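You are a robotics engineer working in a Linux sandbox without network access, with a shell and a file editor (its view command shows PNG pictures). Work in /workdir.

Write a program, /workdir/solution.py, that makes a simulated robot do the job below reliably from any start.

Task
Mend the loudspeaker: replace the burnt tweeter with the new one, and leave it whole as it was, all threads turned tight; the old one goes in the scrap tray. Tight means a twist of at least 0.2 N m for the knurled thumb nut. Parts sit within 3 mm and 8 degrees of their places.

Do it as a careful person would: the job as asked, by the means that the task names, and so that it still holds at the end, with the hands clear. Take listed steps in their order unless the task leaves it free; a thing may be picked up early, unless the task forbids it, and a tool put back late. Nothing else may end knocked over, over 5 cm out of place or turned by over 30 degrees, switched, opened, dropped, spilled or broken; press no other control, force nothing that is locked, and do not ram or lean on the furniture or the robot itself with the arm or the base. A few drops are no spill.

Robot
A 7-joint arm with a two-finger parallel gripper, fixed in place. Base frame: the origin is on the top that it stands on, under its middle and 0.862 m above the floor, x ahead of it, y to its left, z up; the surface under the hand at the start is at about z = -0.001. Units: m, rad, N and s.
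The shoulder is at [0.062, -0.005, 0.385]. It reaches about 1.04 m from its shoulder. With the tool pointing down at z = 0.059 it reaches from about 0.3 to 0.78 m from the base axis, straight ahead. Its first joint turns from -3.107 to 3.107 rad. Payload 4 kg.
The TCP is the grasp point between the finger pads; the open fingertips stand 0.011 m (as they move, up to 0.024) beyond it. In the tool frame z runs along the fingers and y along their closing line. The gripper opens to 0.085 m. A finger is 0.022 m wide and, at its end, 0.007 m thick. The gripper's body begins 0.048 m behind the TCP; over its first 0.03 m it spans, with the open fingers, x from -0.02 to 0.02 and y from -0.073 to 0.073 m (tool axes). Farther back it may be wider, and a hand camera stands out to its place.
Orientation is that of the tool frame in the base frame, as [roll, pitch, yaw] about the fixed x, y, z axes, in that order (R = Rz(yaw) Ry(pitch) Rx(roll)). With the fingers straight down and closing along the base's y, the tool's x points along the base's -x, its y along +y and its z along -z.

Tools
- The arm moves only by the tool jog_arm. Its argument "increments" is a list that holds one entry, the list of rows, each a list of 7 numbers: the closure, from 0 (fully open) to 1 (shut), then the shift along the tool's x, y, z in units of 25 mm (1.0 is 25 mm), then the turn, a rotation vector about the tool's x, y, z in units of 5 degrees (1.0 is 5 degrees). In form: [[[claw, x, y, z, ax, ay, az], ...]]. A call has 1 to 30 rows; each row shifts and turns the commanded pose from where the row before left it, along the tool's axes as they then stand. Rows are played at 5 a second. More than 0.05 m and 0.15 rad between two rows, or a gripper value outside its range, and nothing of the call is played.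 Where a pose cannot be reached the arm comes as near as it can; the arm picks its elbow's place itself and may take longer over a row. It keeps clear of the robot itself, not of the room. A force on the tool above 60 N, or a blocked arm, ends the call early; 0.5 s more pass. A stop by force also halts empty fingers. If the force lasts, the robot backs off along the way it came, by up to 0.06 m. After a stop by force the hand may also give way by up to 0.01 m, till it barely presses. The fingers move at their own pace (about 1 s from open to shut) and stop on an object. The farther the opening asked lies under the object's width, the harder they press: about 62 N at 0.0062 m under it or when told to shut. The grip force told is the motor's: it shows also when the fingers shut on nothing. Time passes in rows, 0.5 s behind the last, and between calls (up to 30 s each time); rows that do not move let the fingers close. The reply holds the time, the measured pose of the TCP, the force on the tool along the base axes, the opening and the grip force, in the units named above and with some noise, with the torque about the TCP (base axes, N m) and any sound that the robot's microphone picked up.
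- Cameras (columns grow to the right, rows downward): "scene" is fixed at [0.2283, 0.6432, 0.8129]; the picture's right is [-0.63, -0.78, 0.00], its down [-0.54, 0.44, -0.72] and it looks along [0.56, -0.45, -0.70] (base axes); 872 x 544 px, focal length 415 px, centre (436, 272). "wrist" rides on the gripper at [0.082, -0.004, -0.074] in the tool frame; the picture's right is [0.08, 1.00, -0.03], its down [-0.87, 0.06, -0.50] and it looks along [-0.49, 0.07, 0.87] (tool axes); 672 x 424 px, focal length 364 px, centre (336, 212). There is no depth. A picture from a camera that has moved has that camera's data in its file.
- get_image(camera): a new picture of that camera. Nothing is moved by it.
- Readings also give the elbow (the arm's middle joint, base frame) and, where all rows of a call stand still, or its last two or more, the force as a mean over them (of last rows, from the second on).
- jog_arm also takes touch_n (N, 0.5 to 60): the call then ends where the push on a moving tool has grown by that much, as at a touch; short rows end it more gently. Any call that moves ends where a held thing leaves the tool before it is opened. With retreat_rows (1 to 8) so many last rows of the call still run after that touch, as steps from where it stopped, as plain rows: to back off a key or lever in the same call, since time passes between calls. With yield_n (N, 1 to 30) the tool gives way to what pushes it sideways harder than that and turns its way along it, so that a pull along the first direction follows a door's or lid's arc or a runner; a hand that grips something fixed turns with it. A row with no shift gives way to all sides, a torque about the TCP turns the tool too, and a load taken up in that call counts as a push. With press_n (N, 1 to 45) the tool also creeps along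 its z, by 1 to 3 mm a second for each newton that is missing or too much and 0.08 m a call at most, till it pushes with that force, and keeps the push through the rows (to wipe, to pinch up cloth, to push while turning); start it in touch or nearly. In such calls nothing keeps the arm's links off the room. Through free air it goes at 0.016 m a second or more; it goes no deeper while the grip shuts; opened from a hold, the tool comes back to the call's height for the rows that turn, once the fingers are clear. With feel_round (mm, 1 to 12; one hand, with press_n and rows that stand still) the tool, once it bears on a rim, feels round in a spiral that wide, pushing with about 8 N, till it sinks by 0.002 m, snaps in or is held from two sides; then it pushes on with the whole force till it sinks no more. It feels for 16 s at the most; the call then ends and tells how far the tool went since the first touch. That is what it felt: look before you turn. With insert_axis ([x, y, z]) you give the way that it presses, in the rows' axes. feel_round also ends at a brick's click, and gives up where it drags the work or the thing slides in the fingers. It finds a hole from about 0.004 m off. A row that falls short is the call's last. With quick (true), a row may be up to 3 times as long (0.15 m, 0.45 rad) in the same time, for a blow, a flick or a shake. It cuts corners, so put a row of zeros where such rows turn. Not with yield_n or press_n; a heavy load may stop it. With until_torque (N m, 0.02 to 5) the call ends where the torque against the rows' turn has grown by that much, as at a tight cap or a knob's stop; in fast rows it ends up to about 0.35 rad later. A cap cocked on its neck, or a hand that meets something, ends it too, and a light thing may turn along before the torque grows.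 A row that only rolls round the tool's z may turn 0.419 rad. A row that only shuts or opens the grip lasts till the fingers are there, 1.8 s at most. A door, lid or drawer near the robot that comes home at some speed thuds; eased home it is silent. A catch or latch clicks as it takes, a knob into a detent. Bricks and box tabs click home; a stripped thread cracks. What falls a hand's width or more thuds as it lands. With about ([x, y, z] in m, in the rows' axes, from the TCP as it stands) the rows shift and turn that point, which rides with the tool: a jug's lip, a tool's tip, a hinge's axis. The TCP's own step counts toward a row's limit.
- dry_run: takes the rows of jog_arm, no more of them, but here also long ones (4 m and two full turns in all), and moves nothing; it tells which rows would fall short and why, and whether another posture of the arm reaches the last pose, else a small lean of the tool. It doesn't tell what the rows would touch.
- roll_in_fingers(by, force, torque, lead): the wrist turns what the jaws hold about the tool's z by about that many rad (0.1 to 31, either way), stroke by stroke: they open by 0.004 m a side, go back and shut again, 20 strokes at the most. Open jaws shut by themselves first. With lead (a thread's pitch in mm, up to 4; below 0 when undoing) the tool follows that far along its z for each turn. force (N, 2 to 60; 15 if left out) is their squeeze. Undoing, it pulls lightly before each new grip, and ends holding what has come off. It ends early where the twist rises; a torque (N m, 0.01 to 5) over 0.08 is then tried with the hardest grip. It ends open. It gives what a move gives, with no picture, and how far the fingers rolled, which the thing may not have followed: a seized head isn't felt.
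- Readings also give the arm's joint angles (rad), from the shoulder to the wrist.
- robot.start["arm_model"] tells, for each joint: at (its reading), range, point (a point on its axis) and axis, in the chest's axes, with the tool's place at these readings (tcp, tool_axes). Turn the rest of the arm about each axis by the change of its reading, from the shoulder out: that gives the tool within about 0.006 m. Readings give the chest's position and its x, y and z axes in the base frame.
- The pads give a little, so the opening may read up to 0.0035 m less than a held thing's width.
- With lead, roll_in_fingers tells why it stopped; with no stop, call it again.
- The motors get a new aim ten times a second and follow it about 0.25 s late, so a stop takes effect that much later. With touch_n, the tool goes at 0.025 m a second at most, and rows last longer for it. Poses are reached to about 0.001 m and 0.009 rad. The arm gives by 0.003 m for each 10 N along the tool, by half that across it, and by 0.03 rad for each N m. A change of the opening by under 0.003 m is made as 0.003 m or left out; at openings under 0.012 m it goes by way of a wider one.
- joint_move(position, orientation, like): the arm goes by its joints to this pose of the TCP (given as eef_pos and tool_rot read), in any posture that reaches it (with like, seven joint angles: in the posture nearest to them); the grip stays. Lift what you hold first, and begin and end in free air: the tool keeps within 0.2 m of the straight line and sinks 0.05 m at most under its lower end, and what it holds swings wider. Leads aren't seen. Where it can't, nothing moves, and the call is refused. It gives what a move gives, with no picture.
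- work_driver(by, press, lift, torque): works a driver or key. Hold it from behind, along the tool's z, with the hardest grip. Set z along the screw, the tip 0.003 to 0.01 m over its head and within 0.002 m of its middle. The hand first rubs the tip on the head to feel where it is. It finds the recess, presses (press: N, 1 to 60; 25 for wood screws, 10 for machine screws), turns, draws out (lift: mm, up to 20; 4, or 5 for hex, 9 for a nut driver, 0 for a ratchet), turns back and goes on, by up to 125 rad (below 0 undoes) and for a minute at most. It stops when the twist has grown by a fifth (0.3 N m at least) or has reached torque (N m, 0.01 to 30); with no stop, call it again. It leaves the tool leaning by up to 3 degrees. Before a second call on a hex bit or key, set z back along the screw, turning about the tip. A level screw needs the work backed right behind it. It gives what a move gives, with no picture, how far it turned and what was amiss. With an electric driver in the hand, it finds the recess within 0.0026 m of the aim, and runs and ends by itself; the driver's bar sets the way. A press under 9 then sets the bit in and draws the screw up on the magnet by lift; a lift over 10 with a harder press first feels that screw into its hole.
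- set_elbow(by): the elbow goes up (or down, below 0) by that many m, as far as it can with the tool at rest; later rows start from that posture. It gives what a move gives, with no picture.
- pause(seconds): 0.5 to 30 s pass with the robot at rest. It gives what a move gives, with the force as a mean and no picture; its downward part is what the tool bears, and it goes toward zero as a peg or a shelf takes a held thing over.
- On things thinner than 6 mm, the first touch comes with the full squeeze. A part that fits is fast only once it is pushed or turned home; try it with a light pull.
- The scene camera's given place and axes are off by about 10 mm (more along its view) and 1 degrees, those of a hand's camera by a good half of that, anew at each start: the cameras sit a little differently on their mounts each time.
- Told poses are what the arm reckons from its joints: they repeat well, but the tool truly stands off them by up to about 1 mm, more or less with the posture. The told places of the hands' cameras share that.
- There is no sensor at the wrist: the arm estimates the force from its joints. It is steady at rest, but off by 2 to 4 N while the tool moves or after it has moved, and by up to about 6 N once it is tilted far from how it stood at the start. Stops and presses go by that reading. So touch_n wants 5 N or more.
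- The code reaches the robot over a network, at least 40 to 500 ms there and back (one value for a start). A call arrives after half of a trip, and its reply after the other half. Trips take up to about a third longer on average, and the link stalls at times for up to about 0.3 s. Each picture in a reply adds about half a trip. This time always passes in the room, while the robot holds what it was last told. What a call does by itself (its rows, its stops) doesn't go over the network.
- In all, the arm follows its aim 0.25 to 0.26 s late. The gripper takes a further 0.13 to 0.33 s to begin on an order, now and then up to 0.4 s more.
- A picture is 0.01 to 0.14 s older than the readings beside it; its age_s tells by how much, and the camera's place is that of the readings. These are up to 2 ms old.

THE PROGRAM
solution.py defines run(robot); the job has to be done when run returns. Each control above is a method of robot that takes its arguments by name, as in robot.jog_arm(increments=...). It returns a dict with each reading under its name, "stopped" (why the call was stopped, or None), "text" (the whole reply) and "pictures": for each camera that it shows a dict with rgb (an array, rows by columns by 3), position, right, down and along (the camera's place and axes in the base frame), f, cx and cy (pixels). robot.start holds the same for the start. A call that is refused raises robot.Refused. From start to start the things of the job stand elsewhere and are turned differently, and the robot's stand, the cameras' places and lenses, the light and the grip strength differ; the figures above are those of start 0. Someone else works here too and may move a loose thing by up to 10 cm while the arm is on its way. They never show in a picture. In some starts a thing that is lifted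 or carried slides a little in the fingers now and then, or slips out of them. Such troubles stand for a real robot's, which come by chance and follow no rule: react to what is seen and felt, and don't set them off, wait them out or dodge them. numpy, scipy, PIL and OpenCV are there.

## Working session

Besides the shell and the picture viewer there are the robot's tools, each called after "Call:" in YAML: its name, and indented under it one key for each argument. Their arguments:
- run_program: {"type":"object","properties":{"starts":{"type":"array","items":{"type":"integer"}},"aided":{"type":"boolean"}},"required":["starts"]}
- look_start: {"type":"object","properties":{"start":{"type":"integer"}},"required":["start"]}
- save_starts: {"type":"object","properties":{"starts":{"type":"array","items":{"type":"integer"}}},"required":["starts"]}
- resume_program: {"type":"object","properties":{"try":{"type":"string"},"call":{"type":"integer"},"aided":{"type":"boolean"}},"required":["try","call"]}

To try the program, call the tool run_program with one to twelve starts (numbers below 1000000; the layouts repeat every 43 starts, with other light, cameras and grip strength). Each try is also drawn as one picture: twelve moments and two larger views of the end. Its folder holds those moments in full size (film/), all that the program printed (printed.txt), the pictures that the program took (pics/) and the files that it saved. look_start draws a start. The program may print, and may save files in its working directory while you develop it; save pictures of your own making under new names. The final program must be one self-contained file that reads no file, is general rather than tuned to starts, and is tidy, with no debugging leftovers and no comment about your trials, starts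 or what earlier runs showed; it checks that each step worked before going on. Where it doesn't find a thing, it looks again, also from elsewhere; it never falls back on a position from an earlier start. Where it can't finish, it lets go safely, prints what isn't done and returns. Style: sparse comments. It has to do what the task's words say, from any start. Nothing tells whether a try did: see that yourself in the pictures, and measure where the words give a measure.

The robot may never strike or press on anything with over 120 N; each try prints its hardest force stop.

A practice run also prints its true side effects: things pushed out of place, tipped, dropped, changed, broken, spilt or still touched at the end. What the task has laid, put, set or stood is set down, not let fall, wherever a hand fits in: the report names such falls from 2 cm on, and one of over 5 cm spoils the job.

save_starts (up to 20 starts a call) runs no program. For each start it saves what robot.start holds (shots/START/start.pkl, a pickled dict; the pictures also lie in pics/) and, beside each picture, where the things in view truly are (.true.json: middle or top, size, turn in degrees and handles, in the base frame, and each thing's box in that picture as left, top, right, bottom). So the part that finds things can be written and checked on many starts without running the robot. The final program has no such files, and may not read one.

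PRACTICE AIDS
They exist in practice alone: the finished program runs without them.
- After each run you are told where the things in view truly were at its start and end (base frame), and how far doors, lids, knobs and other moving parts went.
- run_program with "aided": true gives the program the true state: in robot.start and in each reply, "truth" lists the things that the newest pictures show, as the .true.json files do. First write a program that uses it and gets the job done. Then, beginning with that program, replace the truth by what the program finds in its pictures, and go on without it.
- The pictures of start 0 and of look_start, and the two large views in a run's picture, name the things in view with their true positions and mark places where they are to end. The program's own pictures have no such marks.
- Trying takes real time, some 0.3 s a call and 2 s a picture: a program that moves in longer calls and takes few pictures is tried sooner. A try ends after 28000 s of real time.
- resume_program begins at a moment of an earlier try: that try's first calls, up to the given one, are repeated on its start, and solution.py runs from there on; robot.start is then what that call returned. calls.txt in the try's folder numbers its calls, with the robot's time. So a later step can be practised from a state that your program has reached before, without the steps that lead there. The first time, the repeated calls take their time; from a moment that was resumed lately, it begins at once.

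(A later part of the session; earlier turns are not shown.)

```bash
cd /workdir && cat src/g_job.py
```

```text
SWEEP = 2.5
TIGHT = 0.22
# A nut's bottom stands this many mm over the baffle when tight and when just free, some THREAD rad apart.
NUT_SEATED, NUT_LOOSE, THREAD = 12.3, 15.4, 36


class Repair(Bench):
    def __init__(self, robot):
        super().__init__(robot)
        self.turned = [THREAD, THREAD]
        self.spots = None

    def grasp(self, part, lean=0.0):
        """The tool's pose on a part whose x axis lies along the pads."""
        dip = 0.011 * abs(np.sin(lean))
        height = max(part.tips * self.scale[2], part.ledge * self.scale[2] + dip + 0.0008)
        facing = rot([0, -lean, 0]) @ rot_z(np.pi) @ DOWN
        return Pose(UP * height - facing[:, 2] * fingertip(part.width * self.scale[0]), facing)

    def opening(self, part, play=0.014):
        return min(part.width * self.scale[0] + play, 0.085)

    def awkwardness(self, tool, points, obstacles):
        hand = self.hand
        cost = 0.02 * abs(hand.twist(tool)) + 5 * max(abs(hand.twist(tool)) - 2.2, 0)
        cost += 300 * sum(max(0.012 - hand.slack(pose), 0) for pose in (tool, tool.at_height(self.clear)))
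        places = tool(points)
        margin = np.where(points[:, 2] > -0.02, 0.005, 0.015)
        gaps = [places[:, 2] - self.board, *(thing.distance(places, self.scale) for thing in obstacles)]
        return cost + 200 * sum(max(np.max(margin - gap), 0) for gap in gaps)

    def stance(self, part, pose, grip):
        """The handiest way round to hold the part at this pose: its cost, and the turn about the part's axis."""
        headings = np.arange(0, 2 * np.pi, 0.1) if part.round else [0]
        obstacles = self.others(part)
        if self.tray.beside(pose.p, self.scale) < 0:
            obstacles.remove(self.tray)
        points = hand_points(self.opening(part))
        turns = [Pose(R=rot_z(heading)) for heading in headings]
        options = [(self.awkwardness(pose * turn * grip, points, obstacles), turn) for turn in turns]
        return min(options, key=lambda option: option[0])

    def plan_grip(self, part, target):
        """The grip that leans least, of those that suit both ends of the way: its cost, and the grip."""
        best = (np.inf, None)
        for lean in sorted(np.arange(-0.6, 0.61, 0.05), key=abs):
            for heading in [0] if part.round else [0, np.pi]:
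                cost = abs(lean) * (1 if part in (self.old, self.new) else 10)
                if cost < best[0]:
                    grip = Pose(R=rot_z(heading)) * self.grasp(part, lean)
                    cost += sum(self.stance(part, pose, grip)[0] for pose in (part.pose, target))
                    best = min(best, (cost, grip), key=lambda option: option[0])
        log('grip', part.name, best[0], 'lean', np.arcsin(best[1].R[0, 2]))
        return best

    def creep(self, target, within, force):
        """Goes down toward the target by touch; True if it came within that height of it."""
        for touch in (force, 10, 10):
            height = self.hand.tool.p[2]
            self.hand.go(target, step=0.002, touch_n=touch)
            if self.hand.tool.p[2] - target.p[2] < within:
                return True
            if height - self.hand.tool.p[2] < 0.001:
                break
        return False

    def close_on(self, part, tool):
        hand = self.hand
        hand.jaws(self.opening(part))
        hand.ease(tool.moved(0.024 * UP))
        if not self.creep(tool, 0.002, 8):
            raise Trouble(f"the fingers met something at the {part.name}")
        hand.jaws(0)
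        if not self.holding(part):
            raise Trouble(f"the fingers missed the {part.name}")

    def find_again(self, part):
        self.follow_cabinet(self.look(self.cabinet.pose.p, 0.2))
        self.search(part, [part.pose.p, *sorted(self.ends(), key=lambda place: norm(place - part.pose.p))])

    def pick(self, part, target):
        """Lifts the part, unless it is found at target() already."""
        confirmed = None
        for _ in range(4):
            grip = self.plan_grip(part, target())[1]
            turn = self.stance(part, part.pose, grip)[1]
            self.hand.claw = 0.3 if part.round and self.cabinet.beside(part.pose.p, self.scale) > 0 else 0.0
            self.travel((part.pose * turn * grip).moved(0.045 * UP))
            pose = self.track(self.snap(), part, part.pose) or confirmed
            if pose:
                part.pose = pose
                if norm(pose.p - target().p) > 0.0025 or pose.tilt > 0.05:
                    self.close_on(part, pose * turn * grip)
                    self.lift(part, pose * turn)
                return
            place = part.pose.p
            self.find_again(part)
            confirmed = part.pose if norm(part.pose.p - place) < 0.003 else None
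        raise Trouble(f"the {part.name} does not stay in place")

    def lift(self, part, frame):
        hand = self.hand
        offset = hand.tool.inv()(frame.p)
        self.grip = Pose(hand.tool(offset * [1, 0, 1]), frame.R).inv() * hand.tool
        if not hand.go(hand.aim.moved(0.026 * UP), step=0.004, touch_n=12) or not self.holding(part):
            raise Trouble(f"the {part.name} did not come up")
        self.held = part

    def put(self, target, rim):
        """Sets the held part down at target(), which lies by so many mm under a rim that it has to pass."""
        hand, part = self.hand, self.held
        fitted = self.cabinet.beside(target().p, self.scale) < 0
        for _ in range(4):
            grip = self.grip
            turn = self.stance(part, target(), grip)[1]
            self.travel((target() * turn * grip).moved(max(0.032, 0.018 + rim / 1000) * UP))
            view = self.snap()
            if self.grip is grip and not (fitted and self.follow_cabinet(view)):
                break
        else:
            raise Trouble(f"the {part.name} could not be lined up")
        tool = target() * turn * grip
        leeway = max(0.003, rim / 3000) if fitted and rim else max(0.005, rim / 1500)
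        hand.ease(tool.moved((rim * self.scale[2] + 0.006) * UP))
        if not self.creep(tool.moved(-0.007 * UP), 0.007 + leeway, 5) and fitted and rim and self.holding(part):
            hand.feel_round()
        log('put', part.name, (hand.tool.p - tool.p) * 1000)
        if hand.tool.p[2] - tool.p[2] > leeway or not self.holding(part):
            raise Trouble(f"the {part.name} did not go down into place")
        part.pose = Pose([*(hand.tool * grip.inv()).p[:2], target().p[2]], target().R)

    def let_go(self):
        hand, part = self.hand, self.held
        hand.jaws(self.opening(part))
        self.held = None
        hand.go(hand.aim.moved(0.045 * UP), step=0.01)
        pose = self.track(self.snap(), part, part.pose)
        if not pose or norm((pose.p - part.pose.p)[:2]) > 0.004:
            raise Trouble(f"the {part.name} is not where it was set down")

    def carry(self, part, target, rim=0):
        if not self.held:
            self.pick(part, target)
        if self.held:
            self.put(target, rim)
            self.let_go()

    def back_off(self):
        hand = self.hand
        if not (self.held and self.holding(self.held)):
            self.held = None
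            hand.jaws(min(hand.width + 0.01, 0.085))
        hand.go(hand.aim.at_height(max(hand.aim.p[2], self.clear)), step=0.01)

    def put_back(self):
        """Sets down what is held where it was taken from, and leaves the hand clear."""
        hand = self.hand
        self.back_off()
        if self.held:
            part, self.held = self.held, None
            tool = part.pose * self.stance(part, part.pose, self.grip)[1] * self.grip
            hand.go(tool.at_height(hand.aim.p[2]))
            hand.go(tool.moved(-0.005 * UP), step=0.003, touch_n=6)
            self.back_off()

    def persist(self, action, *arguments):
        for recover in (self.back_off, self.back_off, self.put_back) * 3:
            try:
                return action(*arguments)
            except Trouble as trouble:
                log('TROUBLE', trouble)
                recover()
        return action(*arguments)

    def on_stud(self, index):
        """Where a nut sits on its stud, by how far it has been turned on."""
        height = np.interp(self.turned[index], (0, THREAD), (NUT_LOOSE, NUT_SEATED))
        return self.studs[index].pose.moved(UP * height * self.scale[2])

    def at_nut(self, index, twist):
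        place = self.on_stud(index).p + self.grasp(self.nuts[index]).p
        return Pose(place, self.hand.facing(place, twist))

    def take_nut(self, index, near):
        """Grips a nut on its stud, the fingers clear of the tweeter and the wrist near that twist."""
        for _ in range(3):
            across = self.cabinet.pose.yaw + np.pi / 2 - self.hand.bearing(self.on_stud(index).p)
            twist = near + wrap(across - near, np.pi)
            self.hand.claw = 0.3
            self.travel(self.at_nut(index, twist).moved(0.04 * UP))
            if not self.follow_cabinet(self.snap()):
                self.nuts[index].pose = self.on_stud(index)
                return self.close_on(self.nuts[index], self.at_nut(index, twist))
        raise Trouble("the loudspeaker does not stay in place")

    def wind_back(self, index, twist):
        hand = self.hand
        hand.jaws(self.opening(self.nuts[index], 0.007))
        hand.go(self.at_nut(index, hand.twist()))
        hand.roll(hand.twist() - twist)

    def pinch(self, index):
        self.hand.jaws(0)
        if not self.holding(self.nuts[index]):
            raise Trouble("the thumb nut is not between the fingers")

    def turn_nut(self, index, angle, **options):
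        twist = self.hand.twist()
        free = self.hand.roll(angle, **options)
        self.turned[index] = max(self.turned[index] + twist - self.hand.twist(), 0.1)
        self.nuts[index].pose = self.on_stud(index)
        return free

    def leave_nut(self, index):
        self.hand.jaws(self.opening(self.nuts[index], 0.007))
        self.hand.go(self.hand.aim.moved(0.03 * UP), step=0.015)

    def comes_free(self):
        """Tries the gripped nut with a light pull."""
        hand = self.hand
        start, force, height = hand.aim, hand.rest()[2], hand.tool.p[2]
        hand.go(start.moved(0.0035 * UP), step=0.002)
        pull, lag = force - hand.rest()[2], height + 0.0035 - hand.tool.p[2]
        log('pull', pull, lag)
        hand.go(start)
        return pull + lag / 0.0004 < 4.5

    def unscrew(self, index):
        hand, nut = self.hand, self.nuts[index]
        self.take_nut(index, -0.8)
        for _ in range(14):
            self.turn_nut(index, hand.twist() - SWEEP)
            if self.turned[index] < 1 and self.comes_free():
                self.turned[index] = 0
                return self.lift(nut, hand.tool * self.grasp(nut).inv())
            self.wind_back(index, -SWEEP)
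            self.pinch(index)
        raise Trouble("a thumb nut does not come off")

    def take_nut_off(self, index):
        if self.turned[index]:
            self.unscrew(index)
        self.carry(self.nuts[index], lambda: self.on_cabinet(52, 55 - 110 * index, 0))

    def bracket_spots(self):
        """Places on the board for the bracket, the best first."""
        places, rating = self.bare_board()
        grip = self.plan_grip(self.bracket, self.bracket.pose)[1]
        options = []
        for yaw in self.cabinet.pose.yaw + np.arange(0, 2 * np.pi, np.pi / 12):
            reach = np.abs(lattice(0, 0.09, 0.003) @ rot_z(yaw))[..., :2] - self.bracket.half * self.scale[0]
            footprint = (reach.max(-1) < 0.006).astype(np.float32)
            cover = cv2.filter2D(rating, -1, footprint / footprint.sum(), borderType=cv2.BORDER_CONSTANT)
            for row, column in 3 * np.argwhere(cover[::3, ::3] > 0.62):
                cost = 20 * (1 - cover[row, column]) + norm(places[row, column] - self.cabinet.pose.p)
                options.append((cost, Pose(places[row, column], rot_z(yaw))))
        options.sort(key=lambda option: option[0])
        while options:
            best = (np.inf, None)
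            for cost, pose in options:
                if cost < best[0]:
                    total = cost + 3 * self.stance(self.bracket, pose, grip)[0]
                    best = min(best, (total, pose), key=lambda option: option[0])
            show_bare(self, places, rating > 0, best)
            yield best[1]
            options = [(cost, pose) for cost, pose in options if norm(pose.p - best[1].p) > 0.02]

    def take_bracket_off(self):
        if not self.held:
            self.spots = self.bracket_spots()
        spot = next(self.spots, None)
        if not spot:
            raise Trouble("there is no room to lay the bracket down")
        self.carry(self.bracket, lambda: spot)

    def tray_spot(self):
        """The middle of the tray, or a place nearer its sides if the hand gets there more easily."""
        room = np.maximum(self.tray.half - 38, 0)
        best = (np.inf, None)
        for x, y, _ in sorted(lattice(0, 1, 1).reshape(-1, 3), key=norm):
            if best[0] > 1:
                spot = self.tray.pose * Pose(self.scale * [x * room[0], y * room[1], 4 - self.old.bottom])
                best = min(best, (self.plan_grip(self.old, spot)[0], spot), key=lambda option: option[0])
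        return best[1]

    def scrap_old(self):
        self.find_tray()
        spot = self.tray_spot()
        self.carry(self.old, lambda: spot, 20)
        self.find_tray()
        if self.tray.beside(self.old.pose.p, self.scale) > -0.02:
            raise Trouble("the burnt tweeter is not in the tray")

    def fit_new(self):
        self.carry(self.new, lambda: self.on_cabinet(0, 0, 0), 14)

    def fit_bracket(self):
        self.carry(self.bracket, self.bracket_seat, 20)

    def run_down(self, index, until):
        """Turns the gripped nut on till it has made that angle, or comes to bear."""
        hand = self.hand
        while self.turned[index] < until:
            if hand.twist() < -1:
                self.wind_back(index, SWEEP)
                self.pinch(index)
            pace = 0.41 if self.turned[index] < 24 else 0.22
            if not self.turn_nut(index, hand.twist() + SWEEP, turn=pace, sink=0.0008, until_torque=0.5):
                return

    def start_nut(self, index):
        if not self.turned[index]:
            self.carry(self.nuts[index], lambda: self.on_stud(index), 8)
        self.take_nut(index, 0.8)
        self.run_down(index, 27)
        self.leave_nut(index)

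    def tighten(self, index):
        """Turns a nut on by a stroke or two, the last of it by feel; gives the twist that it then stands."""
        hand = self.hand
        self.take_nut(index, 0.8)
        self.run_down(index, max(self.turned[index] + 3, 30))
        self.wind_back(index, max(hand.twist(), 0))
        idle, twists, twist = [], [], 0.0
        for _ in range(4):
            hand.roll(0.07)
            idle.append(hand.torque[2])
        self.pinch(index)
        while len(twists) < 6 or len(twists) < 20 and 0.15 < twist < 0.55:
            self.turn_nut(index, 0.07)
            twists.append(hand.torque[2] - np.median(idle))
            # Where the pads slip on the knurl, the twist comes in waves.
            twist = np.percentile(twists[-12:], 75)
        log('twist', index, self.turned[index], np.array(twists), np.array(idle), twist)
        self.leave_nut(index)
        return twist

    def tighten_nuts(self):
        """The bracket rocks on the tweeter, so the nuts are drawn up in turns."""
        tight = 0
        for visit in range(16):
            tight = tight + 1 if self.persist(self.tighten, visit % 2) >= TIGHT else 0
            if tight == 4:
                return
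        raise Trouble("the thumb nuts do not come tight")

    def inspect(self):
        for twist in (0, 1.2, -1.2):
            view = self.look(self.cabinet.pose.p, 0.2, twist)
            if self.follow_cabinet(view):
                continue
            whole = self.looks_right(view, self.new, self.cabinet.pose)
            view.hide(self.new.hull(self.scale * 0.85))
            for part, seat in zip((*self.nuts, self.bracket), (self.on_stud(0), self.on_stud(1), self.bracket_seat())):
                whole = whole and self.track(view, part, seat)
                view.hide(part.hull(self.scale, seat))
            if whole:
                return self.hand.go(self.hand.aim.moved(0.06 * UP))
        raise Trouble("the loudspeaker does not look whole")


def run(robot):
    robot = Spy(robot)
    job = Repair(robot)
    robot.job = job
    steps = [
        ("finding the loudspeaker", job.persist, job.find_cabinet),
        ("finding the new tweeter", job.persist, job.find_new),
        ("finding the scrap tray", job.persist, job.find_tray),
        ("taking the first thumb nut off", job.persist, job.take_nut_off, 0),
        ("taking the second thumb nut off", job.persist, job.take_nut_off, 1),
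        ("taking the bracket off", job.persist, job.take_bracket_off),
        ("putting the burnt tweeter in the tray", job.persist, job.scrap_old),
        ("fitting the new tweeter", job.persist, job.fit_new),
        ("fitting the bracket", job.persist, job.fit_bracket),
        ("fitting the first thumb nut", job.persist, job.start_nut, 0),
        ("fitting the second thumb nut", job.persist, job.start_nut, 1),
        ("tightening the thumb nuts", job.tighten_nuts),
        ("the last check", job.inspect),
    ]
    steps = STEPS(job, steps)
    for number, (_, step, *arguments) in enumerate(steps):
        try:
            log('STEP', _)
            step(*arguments)
        except (Trouble, Lost, robot.Refused) as trouble:
            job.put_back()
            print(f"Stopped: {trouble}. Not done: {', '.join(name for name, *_ in steps[number:])}.")
            return
    print("The new tweeter is fitted, the thumb nuts are tight, and the burnt tweeter is in the tray.")
```

```bash
cd /workdir && cat src/a_core.py src/b_hand.py; cat lg.py; cat dbg.py
```

```text
import cv2
import numpy as np
from scipy import ndimage
from scipy.optimize import least_squares
from scipy.spatial.transform import Rotation

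UP = np.array([0.0, 0.0, 1.0])
DOWN = np.diag([-1.0, 1.0, -1.0])


def rot(vector):
    return cv2.Rodrigues(np.asarray(vector, float))[0]


def rotvec(matrix):
    return Rotation.from_matrix(matrix).as_rotvec()


def rot_z(angle):
    return rot([0.0, 0.0, angle])


def wrap(angle, period=2 * np.pi):
    return (angle + period / 2) % period - period / 2


def norm(vector):
    return float(np.linalg.norm(vector))


def unit(vectors):
    return vectors / np.maximum(np.linalg.norm(vectors, axis=-1, keepdims=True), 1e-12)


def swing(a, b):
    """The shortest rotation vector that takes direction a to direction b."""
    axis = np.cross(a, b)
    return unit(axis) * np.arctan2(norm(axis), np.dot(a, b))


class Pose:
    def __init__(self, p=(0, 0, 0), R=None):
        self.p = np.array(p, float)
        self.R = np.eye(3) if R is None else np.array(R, float)

    def __call__(self, points):
        return np.asarray(points, float) @ self.R.T + self.p

    def __mul__(self, other):
        R = self.R @ other.R
        # One Newton step keeps the rotation orthonormal through long chains.
        return Pose(self(other.p), 1.5 * R - 0.5 * R @ R.T @ R)

    def inv(self):
        return Pose(-self.R.T @ self.p, self.R.T)

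    def moved(self, shift):
        return Pose(self.p + shift, self.R)

    def at_height(self, z):
        return Pose([self.p[0], self.p[1], z], self.R)

    @property
    def yaw(self):
        return float(np.arctan2(self.R[1, 0] - self.R[0, 1], self.R[0, 0] + self.R[1, 1]))

    @property
    def tilt(self):
        return float(np.arccos(np.clip(self.R[2, 2], -1, 1)))


def six(values):
    return Pose(values[:3], rot(values[3:6]))


class View:
    """A picture with its camera; mount corrects the told camera pose."""

    def __init__(self, picture, mount=None):
        self.rgb = np.asarray(picture["rgb"], np.float32)
        self.f = picture["f"]
        self.centre = np.array([picture["cx"], picture["cy"]]) - 0.5
        axes = np.array([picture["right"], picture["down"], picture["along"]]).T
        self.told = Pose(picture["position"], Rotation.from_matrix(axes).as_matrix())
        self.camera = self.told * (mount or Pose())
        self.tone = 22 * np.sqrt(cv2.GaussianBlur(self.rgb, (0, 0), 0.8) + 4)
        self.grey = cv2.GaussianBlur(self.tone.mean(2), (0, 0), self.f / 250)
        slope = np.stack(np.gradient(self.grey)[::-1], -1)
        self.slope = slope / np.sqrt(np.sum(slope**2, -1, keepdims=True) + 2)
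        self.free = np.ones(self.rgb.shape[:2], np.uint8)

    def project(self, points, camera=None):
        local = (camera or self.camera).inv()(points)
        return self.centre + self.f * local[..., :2] / np.maximum(local[..., 2:], 1e-3)

    def on_plane(self, pixels, z):
        flat = (np.asarray(pixels, float) - self.centre) / self.f
        rays = np.concatenate([flat, np.ones_like(flat[..., :1])], -1) @ self.camera.R.T
        return self.camera.p + rays * (z - self.camera.p[2]) / rays[..., 2:]

    def sample(self, image, pixels):
        grid = np.clip(pixels, -1e4, 1e4).astype(np.float32)
        return cv2.remap(image, grid, None, cv2.INTER_LINEAR, borderMode=cv2.BORDER_REPLICATE)

    def sees(self, pixels):
        grid = np.clip(pixels, -1e4, 1e4).astype(np.float32)
        return cv2.remap(self.free, grid, None, cv2.INTER_NEAREST) > 0

    def hide(self, points, mask=None):
        hull = cv2.convexHull(np.clip(self.project(points), -5e3, 5e3).astype(np.int32))
        cv2.fillConvexPoly(self.free if mask is None else mask, hull, 0)


class Trouble(Exception):
    """A step did not work as planned, and may be tried again."""


class Lost(Exception):
    """A thing was looked for everywhere, in vain."""


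def fingertip(width):
    """How far the fingertips stand beyond the TCP at this opening."""
    return float(np.sqrt(0.057**2 - (width / 2 - 0.0063) ** 2) - 0.033)


def block(xs, ys, zs, count=2):
    return np.stack(np.meshgrid(*(np.linspace(*span, count) for span in (xs, ys, zs))), -1).reshape(-1, 3)


def fingers(width, count=2):
    """The fingers at this opening as convex pieces, in the tool frame."""
    gap, tip = width / 2, fingertip(width)
    root = block((-0.012, 0.012), (gap, gap + 0.02), (tip - 0.04, tip - 0.04), count)
    end = block((-0.011, 0.011), (gap, gap + 0.007), (tip, tip), count)
    link = block((-0.02, 0.02), (gap, min(gap + 0.035, 0.073)), (tip - 0.075, tip - 0.048), count)
    knuckle = block((-0.02, 0.02), (0.01, 0.073), (-0.08, -0.05), count)
    pieces = [np.r_[end, (root + end) / 2, root], np.r_[root, link, knuckle]]
    return [piece * [1, side, 1] for piece in pieces for side in (1, -1)]


def hand_points(width):
    camera = block((0.04, 0.11), (-0.045, 0.045), (-0.11, -0.06), 4)
    body = block((-0.055, 0.05), (-0.05, 0.05), (-0.2, -0.078), 6)
    return np.unique(np.concatenate([*fingers(width, 3), camera, body]), axis=0)


class Hand:
    """Moves the arm. A twist of 0 puts the wrist mid-range, its camera facing the base."""

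    def __init__(self, robot):
        self.robot = robot
        start = robot.start
        joints = np.array(start["arm_model"]["point"]) + start["chest position"]
        self.shoulder = np.array([joints[0, 0], joints[0, 1], joints[1, 2]])
        self.length = norm(joints[5] - start["chest position"] - start["arm_model"]["tcp"])
        self.span = (0.28, norm(joints[3] - joints[1]) + norm(joints[5] - joints[3]) - 0.013)
        self.claw = 0.0
        self.note(start)
        self.aim = self.tool

    def note(self, reply):
        self.tool = Pose(reply["eef_pos"], Rotation.from_euler("xyz", reply["tool_rot"]).as_matrix())
        self.width = reply["gripper_width"]
        self.force = np.array(reply.get("mean force", reply["ft_force"]))
        self.torque = np.array(reply["wrist_torque"])
        self.joints = reply["joint angles"]
        self.stopped = reply["stopped"]
        self.short = any(key.startswith("out of reach") for key in reply)

    def bearing(self, p):
        return float(np.arctan2(p[1] - self.shoulder[1], p[0] - self.shoulder[0]))

    def facing(self, p, twist, lean=0.0):
        """Fingers down over p, their tips leaning away from the base."""
        turn = rot_z(self.bearing(p))
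        return turn @ rot([0, -lean, 0]) @ rot_z(np.pi + twist) @ DOWN

    def split(self, pose):
        tilt = swing(-UP, pose.R[:, 2])
        yaw = Pose(R=rot(-tilt) @ pose.R @ DOWN).yaw
        return tilt, wrap(yaw - self.bearing(pose.p) - np.pi)

    def twist(self, pose=None):
        return self.split(pose or self.aim)[1]

    def slack(self, pose):
        """How far the wrist is inside the arm's reach."""
        distance = norm(pose([0, 0, -self.length]) - self.shoulder)
        return min(distance - self.span[0], self.span[1] - distance)

    def between(self, a, b, step, turn):
        (tilt_a, twist_a), (tilt_b, twist_b) = self.split(a), self.split(b)
        if a is self.aim:
            twist_a = self.joints[6] + wrap(twist_a - self.joints[6])
        yaw = self.bearing(a.p) + np.pi + twist_a
        spin = wrap(self.bearing(b.p) - self.bearing(a.p)) + twist_b - twist_a
        count = int(np.ceil(max(norm(b.p - a.p) / step, np.hypot(spin, norm(tilt_b - tilt_a)) / turn, 1)))
        return [
            Pose(a.p + (b.p - a.p) * t, rot(tilt_a + (tilt_b - tilt_a) * t) @ rot_z(yaw + spin * t) @ DOWN)
            for t in np.arange(1, count + 1) / count
        ]

    def play(self, poses, **options):
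        """Runs through the poses; False if the arm was stopped or fell short."""
        for first in range(0, len(poses), 30):
            rows, aim = [], self.aim
            for pose in poses[first : first + 30]:
                step = aim.inv() * pose
                # The controller keeps four decimals of each step.
                step = np.r_[step.p, rotvec(step.R)].round(4)
                rows.append([self.claw, *(step[:3] / 0.025).tolist(), *(np.degrees(step[3:]) / 5).tolist()])
                aim = aim * six(step)
            self.note(self.robot.jog_arm(increments=[rows], **options))
            if self.stopped or self.short:
                self.aim = self.tool
                return False
            self.aim = aim
        return True

    def go(self, *targets, step=0.04, turn=0.135, **options):
        poses, last = [], self.aim
        for target in targets:
            poses += self.between(last, target, step, turn)
            last = target
        return self.play(poses, **options)

    def ease(self, target):
        """Goes there slowly, and notes it if the controller's aim has drifted from ours."""
        if self.go(target, step=0.004, touch_n=12) and norm(self.tool.p - target.p) > 0.001:
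            log('RESYNC', ((self.tool.p - target.p) * 1000).round(1))
            self.aim = Pose(self.tool.p, self.aim.R)
            self.go(target)

    def roll(self, angle, turn=0.41, sink=0.0, **options):
        """Turns about the fingers' axis, clockwise for an angle over 0."""
        count = int(np.ceil(max(abs(angle) / turn, 1)))
        angles = angle * np.arange(0 if sink else 1, count + 1) / count
        return self.play([self.aim * Pose(sink * UP, rot_z(part)) for part in angles], **options)

    def jaws(self, opening):
        self.claw = float(np.clip(1 - opening / 0.085, 0, 1))
        self.play([self.aim])

    def rest(self):
        self.play([self.aim] * 2)
        return self.force

    def feel_round(self):
        """Feels for a hole under the held thing."""
        if self.play([self.aim] * 3, press_n=8, feel_round=3):
            # The press has shifted the controller's aim; a stop by touch sets it back to the tool's pose.
            self.aim = self.tool
            self.go(self.aim.moved(-0.008 * UP), step=0.002, touch_n=3)
import sys,re,glob
d=sorted(glob.glob('runs/*'))[-1] if sys.argv[1]=='-' else glob.glob(f'runs/{sys.argv[1]}')[0]
a,b=(int(sys.argv[2]),int(sys.argv[3])) if len(sys.argv)>2 else (0,9999)
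seen=set();n=0
for l in open(d+'/log.txt'):
    l=l.strip();m=re.match(r'(\d+) ',l)
    if m: n=int(m[1])
    if ' PIC' in l:
        it=l.split('PIC')[1].strip().split(' | ');l=f'{n} PIC '+'|'.join(i for i in it if i not in seen);seen=set(it)
    l=re.sub(r'j3/7 \S+ \S+|jog_ |the force on the tool.*','',l).replace(', ',',');l=re.sub(r'(?<![0-9])0\.','.',l)
    if a<=n<=b and not re.match('chest|elbow|joint|clock|eef|tool_|ft_|wrist_|gripper|mean',l): print(l[:230])

import builtins, pickle
np.set_printoptions(precision=4,suppress=True,linewidth=200)
def log(*a):
    a=[np.array2string(x,precision=1 if np.abs(x).max()>1.3 else 4 if np.abs(x).max()<.1 else 3,separator=',').replace(' ','') if isinstance(x,np.ndarray) else round(float(x),4) if isinstance(x,(float,np.floating)) else x for x in a]
    with open('log.txt','a') as f: builtins.print(*a,file=f)
def thing(d,k): return [t for t in d.get('truth',[]) if k in t['name']]
def err(job,part,pose):
    T=thing(job.robot.img,{'cabinet':'bookshelf'}.get(part.name,part.name))
    if not T: return ''
    c=pose((part.middle+[0,0,{'cabinet':-43.5,'scrap tray':4}.get(part.name,(part.top+part.bottom)/2)])*job.scale)
    t=min(T,key=lambda t:norm(c-t.get('centre',t.get('top'))))
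    e=(c-t.get('centre',t.get('top')))*1000
    return 'ERR %.1f %.1f %.1f'%tuple(e)+(' yaw %.1f'%np.degrees(wrap(pose.yaw-np.radians(t['yaw']),np.pi/2)) if not part.round else '')+(' tilt %s'%t['tilt'] if t.get('tilt') else '')
def show_bare(job,places,bare,best):
    im=np.dstack([bare*200]*3).astype(np.uint8)
    for th,po in [(t,t.pose) for t in job.others()]+([(job.bracket,best[1])] if best[1] else []):
        cv2.polylines(im,[cv2.convexHull(((th.hull(job.scale,po)-places[0,0])[:,:2]/.003).astype(np.int32))],True,(0,0,255))
    cv2.imwrite('bare.png',im[::-1]);log('spot',best[0],best[1] and best[1].p)
def STEPS(job,steps): return steps
class Spy:
    def __init__(s,r):
        s.r=r; s.start=r.start; s.Refused=r.Refused; s.n=0; s.last=r.start; s.img={}; s.job=None; pickle.dump(r.start,open('start.pkl','wb'))
    def __getattr__(s,name):
        def call(**k):
            d=getattr(s.r,name)(**k); s.n+=1
            if name=='get_image':
                s.img=d;j=s.job;P=lambda p:p and (p.p,p.R)
                st=j and dict(mount=P(j.mount),scale=j.scale,board=j.board,clear=j.clear,poses=[P(t.pose) for t in j.things],held=j.held and j.things.index(j.held),grip=P(j.grip),colour=getattr(j,'board_colour',None),tray=j.tray.half)
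                pickle.dump({**d,'job':st,'state':{k:v for k,v in s.last.items() if k not in('pictures','truth')}},open('p%03d.pkl'%s.n,'wb'))
                log(s.n,'PIC',' | '.join(f"{t['name'][:5]} {t.get('centre',t.get('top'))} {t['yaw']:.0f} {t.get('tilt','')}" for t in d.get('truth',[]) if any(k in t['name'] for k in ('nut','tweeter','bookshelf','scrap'))))
            elif 'eef_pos' in d:
                s.last=d
                ex={a:b for a,b in d.items() if not a.startswith('stopped') and a not in('text','truth','pictures','chest axes','chest position','elbow','clock','eef_pos','tool_rot','ft_force','wrist_torque','gripper_width','gripper_force','joint angles','stopped','mean force',"joints allow a turn about the tool's z of")}
                log(s.n,d['clock'],name[:4],len(k['increments'][0]) if 'increments' in k else '',' '.join(f'{a[:5]}={b}' for a,b in k.items() if a!='increments'),d['eef_pos'],'F',d.get('mean force',d['ft_force']),'Tz',d['wrist_torque'][2],'w',d['gripper_width'],d['gripper_force'],'j3/7',d['joint angles'][2],d['joint angles'][6],(d['stopped'] or '')[:70],ex or '')
            return d
        return call
```

```bash
cd /workdir && cat src/f_bench.py
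```

```text
class Bench:
    """Keeps track of where the things are, with the wrist camera."""

    def __init__(self, robot):
        self.robot = robot
        self.hand = Hand(robot)
        self.lens = self.hand.tool.inv() * View(robot.start["pictures"]["wrist"]).told
        self.mount = Pose()
        self.scale = np.full(3, 0.001)
        self.clear = 0.39
        self.board = 0.0
        self.board_colour = None
        self.held = None
        self.grip = None
        self.cabinet = Part("cabinet", BAFFLE, (120, 75), 0, -110, 0, middle=68)
        self.studs = [Part("stud", None, (3, 3), 3, 0, 24) for _ in range(2)]
        self.nuts = [thumb_nut(), thumb_nut()]
        self.bracket = clamp_bracket()
        self.old, self.new = burnt_tweeter(), new_tweeter()
        self.tray = Part("scrap tray", None, (55, 55), 0, 0, 25)
        self.things = [self.cabinet, *self.studs, *self.nuts, self.bracket, self.old, self.new, self.tray]

    def on_cabinet(self, x, y, z):
        return self.cabinet.pose * Pose(self.scale * [x, y, z])

    def bracket_seat(self):
        return self.on_cabinet(0, 0, 4) * Pose(R=rot_z(np.pi / 2))

    def others(self, *parts):
        return [thing for thing in self.things if thing.pose and thing not in (*parts, self.held)]

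    def travel(self, target):
        """Goes to the target, passing over everything on the board."""
        hand = self.hand
        way = [target, target]
        if norm((target.p - hand.aim.p)[:2]) > 0.015 or norm(rotvec(target.R.T @ hand.aim.R)) > 0.1:
            ends = np.array([hand.aim.p, target.p])
            over = self.cabinet.pose and self.cabinet.beside(ends, self.scale).max() < 0
            height = self.clear - (0.02 if over else 0)
            way = [pose.at_height(height) for pose in (hand.aim, target) if pose.p[2] < height] + way
        if not hand.go(*way):
            raise Trouble(f"a move was cut short ({hand.stopped or 'out of reach'})")

    def snap(self):
        view = View(self.robot.get_image(camera="wrist")["pictures"]["wrist"], self.mount)
        for piece in fingers(self.hand.width):
            view.hide(self.hand.tool(piece))
        if self.held:
            self.check_grip(view)
            view.hide(self.held.hull(self.scale * 1.08, self.hand.tool * self.grip.inv()))
        return view

    def holding(self, part):
        return abs(self.hand.width - part.width * self.scale[0]) < 0.004

    def check_grip(self, view):
        """Corrects the grip, should the held part have slid in the fingers."""
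        part, tool = self.held, self.hand.tool
        if not self.holding(part):
            raise Trouble(f"the {part.name} slipped out")
        expected = tool * self.grip.inv()
        turns = [expected.R @ rot([0, pitch, 0]) for pitch in np.arange(-0.48, 0.49, 0.08)]
        places = expected(lattice(0, 0.012, 0.001)[..., [0, 2, 1]])
        spread = np.array([0.003, 0.003, 0.003, 0.015, 0.06, 0.03])
        _, before = self.best_fit([view], part, [expected.R], expected.p, spread / 10)
        pose, after = self.best_fit([view], part, turns, places, spread)
        log('inhand', part.name, (expected.inv() * pose).p * 1000, np.degrees(rotvec(expected.R.T @ pose.R)), '%.2f %.2f' % (before, after), err(self, part, expected))
        if after < max(before + 0.1, 0.6):
            return
        # One picture tells distance and tilt poorly, so a slide is taken to be straight down where that fits.
        top = part.top * self.scale[2] * UP
        ways = np.c_[UP, unit(pose(top) - view.camera.p)]
        rise, depth = np.linalg.lstsq(ways, pose(top) - expected(top), rcond=None)[0]
        if abs(depth) > 0.007 or norm(rotvec(pose.R.T @ expected.R)) > (0.2 if part.round else 0.05):
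            log('SLID full', rise, depth)
            self.grip = pose.inv() * tool
        elif abs(rise) > 0.002:
            log('SLID', rise, depth)
            self.grip = expected.moved(rise * UP).inv() * tool

    def look(self, target, distance, twist=0.0, lean=None):
        """A picture of the target from about that distance and that posture of the hand."""
        hand = self.hand
        lean = 0.3 * max(np.cos(twist), 0) if lean is None else lean
        options = []
        for tilt in np.arange(-0.6, 0.71, 0.05):
            facing = hand.facing(target, twist, tilt)
            for extra in (0, 0.03, 0.06, 0.1, 0.15):
                sight = (self.lens * self.mount)(unit(np.array([0, -0.19, 1])) * (distance + extra))
                pose = Pose(target - facing @ sight, facing)
                strain = max(0.015 - hand.slack(pose), 0) + max(min(self.clear, 0.2) - 0.02 - pose.p[2], 0)
                options.append((abs(tilt - lean) + 6 * extra + 500 * strain, pose))
        if not self.held:
            hand.claw = 0.0
        try:
            self.travel(min(options, key=lambda option: option[0])[1])
        except Trouble:
            if hand.stopped:
                raise
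        return self.snap()

    def cabinet_guesses(self):
        sizes = np.linspace(0.88e-3, 1.14e-3, 4)
        for _ in range(2):
            scene = View(self.robot.get_image(camera="scene")["pictures"]["scene"])
            for score, pose, _ in spot_cabinets(scene, np.array([0.2, 0, 0.115]), 0.8, sizes, 24)[:2]:
                if score > 0.55 and 0.25 < norm(pose.p) < 0.9:
                    yield pose([0.068, 0, 0])
        for bearing in (0, 0.5, 1, 1.5, -0.5, -1, -1.5):
            yield rot_z(bearing) @ [0.6, 0, 0.115]

    def find_cabinet(self):
        hand = self.hand
        side = 1.5 if hand.joints[6] > 0 else -1.5
        hand.go(hand.aim.at_height(max(hand.aim.p[2], self.clear)))
        for guess in self.cabinet_guesses():
            self.clear = 0.39
            first = self.look(guess, 0.34, side)
            score, pose, size = spot_cabinets(first, guess, 0.25, np.linspace(0.8e-3, 1.22e-3, 8), 4)[0]
            log('cabinet', score, pose.p, size)
            if score < 0.65:
                continue
            self.clear = 0.2
            middle = pose([0.035, 0, 0.01])
            turn = rot_z(hand.bearing(middle))
            stations = [
                (0.07, 0, 0.2, side, 0),
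                (-0.07, 0, 0.2, side, 0),
                (0, 0.08, 0.21, 0, 0.45),
                (0, -0.08, 0.21, 0, 0.3),
                (0, 0, 0.21, 0, -0.25),
                (0, 0, 0.19, -side, 0),
            ]
            views = [self.look(middle + turn @ [x, y, 0], *rest) for x, y, *rest in stations] + [first]
            pose, scale, mount, agreement = calibrate(views, pose, size)
            log('calib', pose.p, np.degrees(pose.yaw), scale * 1000, mount.p, rotvec(mount.R), agreement)
            if agreement > 0.75:
                break
        else:
            raise Lost("the loudspeaker was not found")
        self.cabinet.pose, self.scale, self.mount = pose, scale, mount
        self.clear = pose.p[2] + 0.085
        self.board = pose.p[2] - 110 * scale[2]
        self.old.pose, self.bracket.pose = pose, self.bracket_seat()
        for stud, nut, y in zip(self.studs, self.nuts, (STUD, -STUD)):
            stud.pose, nut.pose = self.on_cabinet(0, y, 0), self.on_cabinet(0, y, 12)

    def best_fit(self, views, part, turns, places, spread):
        """The turn and place that suit the pictures best, refined, and the share of the outline that agrees."""
        places, options = np.reshape(places, (-1, 3)), []
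        for turn in turns:
            edges = placed(Pose(R=turn), self.scale, part.outline)
            scores = sum(match(view, edges, places) for view in views)
            options.append((scores.max(), Pose(places[scores.argmax()], turn)))
        rough = max(options, key=lambda option: option[0])[1]
        x, agreement = fit(views, lambda x: placed(rough * six(x), self.scale, part.outline), spread, (6, 4, 3, 2))
        return rough * six(x), agreement

    def track(self, view, part, guess):
        """The part's pose near the guess, or None if the picture doesn't show it there."""
        spread = [0.003, 0.003, 0.002 if part is self.bracket else 1e-5, 1e-6, 1e-6, 1e-6 if part.round else 0.03]
        turns = [rot_z(yaw) @ guess.R for yaw in ([0] if part.round else np.arange(-0.06, 0.07, 0.03))]
        pose, agreement = self.best_fit([self.screened(view, guess)], part, turns, lattice(guess.p, 0.008, 0.001), spread)
        log('track', part.name, 'moved', (pose.p - guess.p) * 1000, np.degrees(wrap(pose.yaw - guess.yaw)).round(2), 'q %.2f' % agreement, err(self, part, pose))
        return pose if agreement > (0.55 if part in (self.old, self.new) else 0.65) else None

    def screened(self, view, pose):
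        """The view without what the baffle hides of a thing at that pose."""
        if pose.p[2] < self.cabinet.pose.p[2] - 0.03:
            view.hide(self.cabinet.pose(block((-54, 190), (-77, 77), (0, 0)) * self.scale))
        return view

    def move_cabinet(self, pose):
        change = pose * self.cabinet.pose.inv()
        riders = [thing for thing in self.others() if thing.pose.p[2] > pose.p[2] - 0.02]
        for thing in riders:
            thing.pose = change * thing.pose

    def follow_cabinet(self, view):
        """Updates the cabinet's pose; True if it had to be looked for anew."""
        pose = self.track(view, self.cabinet, self.cabinet.pose)
        if pose:
            self.move_cabinet(pose)
            return False
        for twist in (0, 1.2, -1.2):
            middle = self.on_cabinet(68, 0, 0).p
            _, rough, _ = spot_cabinets(self.look(middle, 0.3, twist), middle, 0.22, self.scale[:1], 4)[0]
            pose = self.track(self.look(rough.p, 0.2, twist), self.cabinet, rough)
            if pose:
                self.move_cabinet(pose)
                return True
        raise Lost("the loudspeaker was lost from sight")

    def colour(self, view, pose, radii, height):
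        """The median colour on rings round a pose, given in mm."""
        points = np.concatenate([circle([0, 0, height], radius)[:, :3] for radius in radii])
        return np.median(view.sample(view.rgb, view.project(pose(points * self.scale))[None])[0], 0) + 1

    def looks_right(self, view, part, pose):
        """Tells the tweeters apart: the new one has a bright dome, the burnt one a scorched rim."""
        dome, flange = self.colour(view, pose, (3, 6, 8), 18), self.colour(view, pose, (21, 23), 4)
        horn = self.colour(view, pose, (14, 16), 18)
        if part is self.new:
            log('dome', dome, flange, horn)
            return dome.sum() > 1.4 * max(flange.sum(), horn.sum())
        return part is not self.old or dome.sum() < 1.8 * horn.sum()

    def examine(self, part, rough):
        """The pose of a part that lies about there, maybe tilted, from three sides; None if it is not there."""
        spine = np.clip(self.cabinet.pose.inv()(rough.p)[0], 0.02, 0.11)
        away = unit((rough.p - self.cabinet.pose([spine, 1e-4, 0])) * [1, 1, 0])
        stations = np.array([[0.02, 0.055], [0.02, -0.055], [0.055, 0]]) @ [away, np.cross(UP, away)]
        views = [self.screened(self.look(rough.p + station, 0.21), rough) for station in stations]
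        places = [lattice(rough.p + UP * height, 0.018, 0.0015) for height in np.arange(-0.009, 0.03, 0.003)]
        pose, agreement = self.best_fit(views, part, [rough.R], places, [0.003, 0.003, 0.005, 1e-6, 1e-6, 0.05])
        log('examine', part.name, (pose.p - rough.p) * 1000, 'q %.2f' % agreement, err(self, part, pose))
        if 0.35 < agreement < 0.88:
            axes = circle(0, 1, count=10)[:, :3]
            turns = [rot(axis * tilt) @ pose.R for tilt in (0.1, 0.25, 0.4, 0.6) for axis in axes]
            places = [lattice(pose.p + UP * height, 0.006, 0.0015) for height in np.arange(-0.006, 0.007, 0.003)]
            tilted, better = self.best_fit(views, part, turns, places, [0.003, 0.003, 0.005, 0.2, 0.2, 0.05])
            log('tilted', part.name, np.degrees(tilted.tilt), 'q %.2f' % better, err(self, part, tilted))
            if better > agreement + 0.08:
                pose, agreement = tilted, better
        return pose if agreement > 0.68 and self.looks_right(views[-1], part, pose) else None

    def sightings(self, view, part, lookout):
        """Where the picture may show the part, on the board or on the baffle, the likeliest first."""
        levels = np.array([self.board, self.cabinet.pose.p[2]]) - part.bottom * self.scale[2]
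        found = []
        for level, side in zip(levels, (1, -1)):
            for yaw in [0] if part.round else part.pose.yaw + np.arange(-np.pi / 2, np.pi / 2, 0.07):
                edges = placed(Pose(R=rot_z(yaw)), self.scale, part.outline[::2])
                for score, place in peaks(view, edges, np.r_[lookout[:2], level], 0.17, 0.0025, 4):
                    distance = self.cabinet.beside(place, self.scale)
                    near = distance < 0.29 and abs(self.cabinet.pose.inv()(place)[1]) < 0.24
                    if score > 0.45 and near and side * distance > 0:
                        found.append((score, Pose(place, rot_z(yaw))))
        found.sort(key=lambda option: -option[0])
        log('sightings', part.name, *[x for a, b in found[:3] for x in (round(float(a), 2), b.p)])
        return [pose for _, pose in found if self.looks_right(view, part, pose)]

    def search(self, part, lookouts):
        twins = [thing.pose.p for thing in self.others(part) if thing.name == part.name]
        for twist in (0, 1.4, -1.4):
            known = list(twins)
            for lookout in lookouts:
                tries = 0
                for rough in self.sightings(self.look(lookout, 0.3, twist), part, lookout):
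                    if tries < 2 and all(norm((rough.p - place)[:2]) > 0.018 for place in known):
                        pose = self.examine(part, rough)
                        if pose and all(norm(pose.p - place) > 0.01 for place in twins):
                            part.pose = pose
                            return
                        known.append(rough.p)
                        tries += 1
        raise Lost(f"the {part.name} was not found")

    def ends(self):
        """Places on the board: past the tweeter, past the woofer, and on either side."""
        return [self.on_cabinet(x, y, -110).p for x, y in ((-150, 0), (290, 0), (68, -150), (68, 150))]

    def find_new(self):
        first, second, *sides = self.ends()
        self.search(self.new, [first, *sides, second])
        self.scale[2] = (self.cabinet.pose.p[2] - self.new.pose.p[2]) / (110 + self.new.bottom)
        self.board = self.on_cabinet(0, 0, -110).p[2]
        log('board', self.board, self.scale * 1000)

    def sample_board(self):
        view = self.look(self.ends()[0], 0.3)
        view.hide(self.cabinet.hull(self.scale))
        patch = block((-180, -75), (-70, 70), (-110, -110), 12)
        pixels = view.project(self.cabinet.pose(patch * self.scale))[None]
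        colours = view.sample(view.rgb, pixels)[view.sees(pixels)]
        if not len(colours):
            raise Trouble("the board is hidden")
        self.board_colour = np.median(colours, 0) + 1
        log('colour', len(colours), self.board_colour)

    def spot_tray(self, view, centre):
        """Takes the tray to be the reddest square patch of its size; True if there is one."""
        places = lattice(np.r_[centre[:2], self.board + 0.018], 0.25, 0.002)
        pixels = view.project(places)
        seen = view.sees(pixels)
        colour = (view.sample(cv2.GaussianBlur(view.rgb, (0, 0), 1.2), pixels) + 3) / self.board_colour
        redness = np.log(colour[..., 0] / colour[..., 1]) * seen
        options = []
        for level in np.arange(0.4, 1.5, 0.1):
            contours, _ = cv2.findContours((redness > level).astype(np.uint8), cv2.RETR_EXTERNAL, cv2.CHAIN_APPROX_SIMPLE)
            for contour in contours:
                middle, sides, angle = cv2.minAreaRect(contour)
                if 0.065 < 0.002 * min(sides) and 0.002 * max(sides) < 0.16 and max(sides) < 1.4 * min(sides):
                    options.append((cv2.contourArea(contour) / np.prod(sides), middle, sides, angle))
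        if not options or max(options)[0] < 0.85:
            log('no tray', options[:3])
            return False
        fill, middle, sides, angle = max(options)
        self.tray.pose = Pose([*places[0, 0, :2] + 0.002 * np.array(middle), self.board], rot_z(np.radians(angle)))
        self.tray.half = 0.001 * np.array(sides) / self.scale[0]
        log('tray', fill, len(options), self.tray.pose.p, self.tray.half, err(self, self.tray, self.tray.pose))
        return True

    def find_tray(self):
        first, second, *sides = self.ends()
        lookouts = [second, *sides, first]
        if self.tray.pose:
            lookouts.insert(0, self.tray.pose.p)
        else:
            self.sample_board()
        for twist in (0, 1.4, -1.4):
            for lookout in lookouts:
                # With a part in the hand, only the top of the picture is free.
                aside = self.hand.facing(lookout, twist)[:, 0] * (-0.06 if self.held else 0)
                if self.spot_tray(self.look(lookout + aside, 0.32, twist), lookout):
                    return
        raise Lost("the scrap tray was not found")

    def bare_board(self):
        """A grid of places round the cabinet, rated 1 for bare board, 0 if unknown, and far lower if taken."""
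        places = lattice(self.on_cabinet(68, 0, -110).p, 0.36, 0.003)
        bare = np.zeros(places.shape[:2], bool)
        for lookout in self.ends()[:2]:
            view = self.look(lookout, 0.32)
            view.hide(self.cabinet.hull(self.scale))
            pixels = view.project(places)
            ratio = np.log((view.sample(cv2.GaussianBlur(view.rgb, (0, 0), 1.5), pixels) + 1) / self.board_colour)
            plain = np.linalg.norm(view.sample(view.slope, pixels), axis=-1) < 0.9
            bare |= view.sees(pixels) & plain & (np.ptp(ratio, axis=-1) < 0.3) & (np.abs(ratio.mean(-1)) < 0.7)
        taken = np.any([thing.beside(places, self.scale) < 0.004 for thing in self.others(self.bracket)], 0)
        return places, np.float32(bare - 50 * taken)
```

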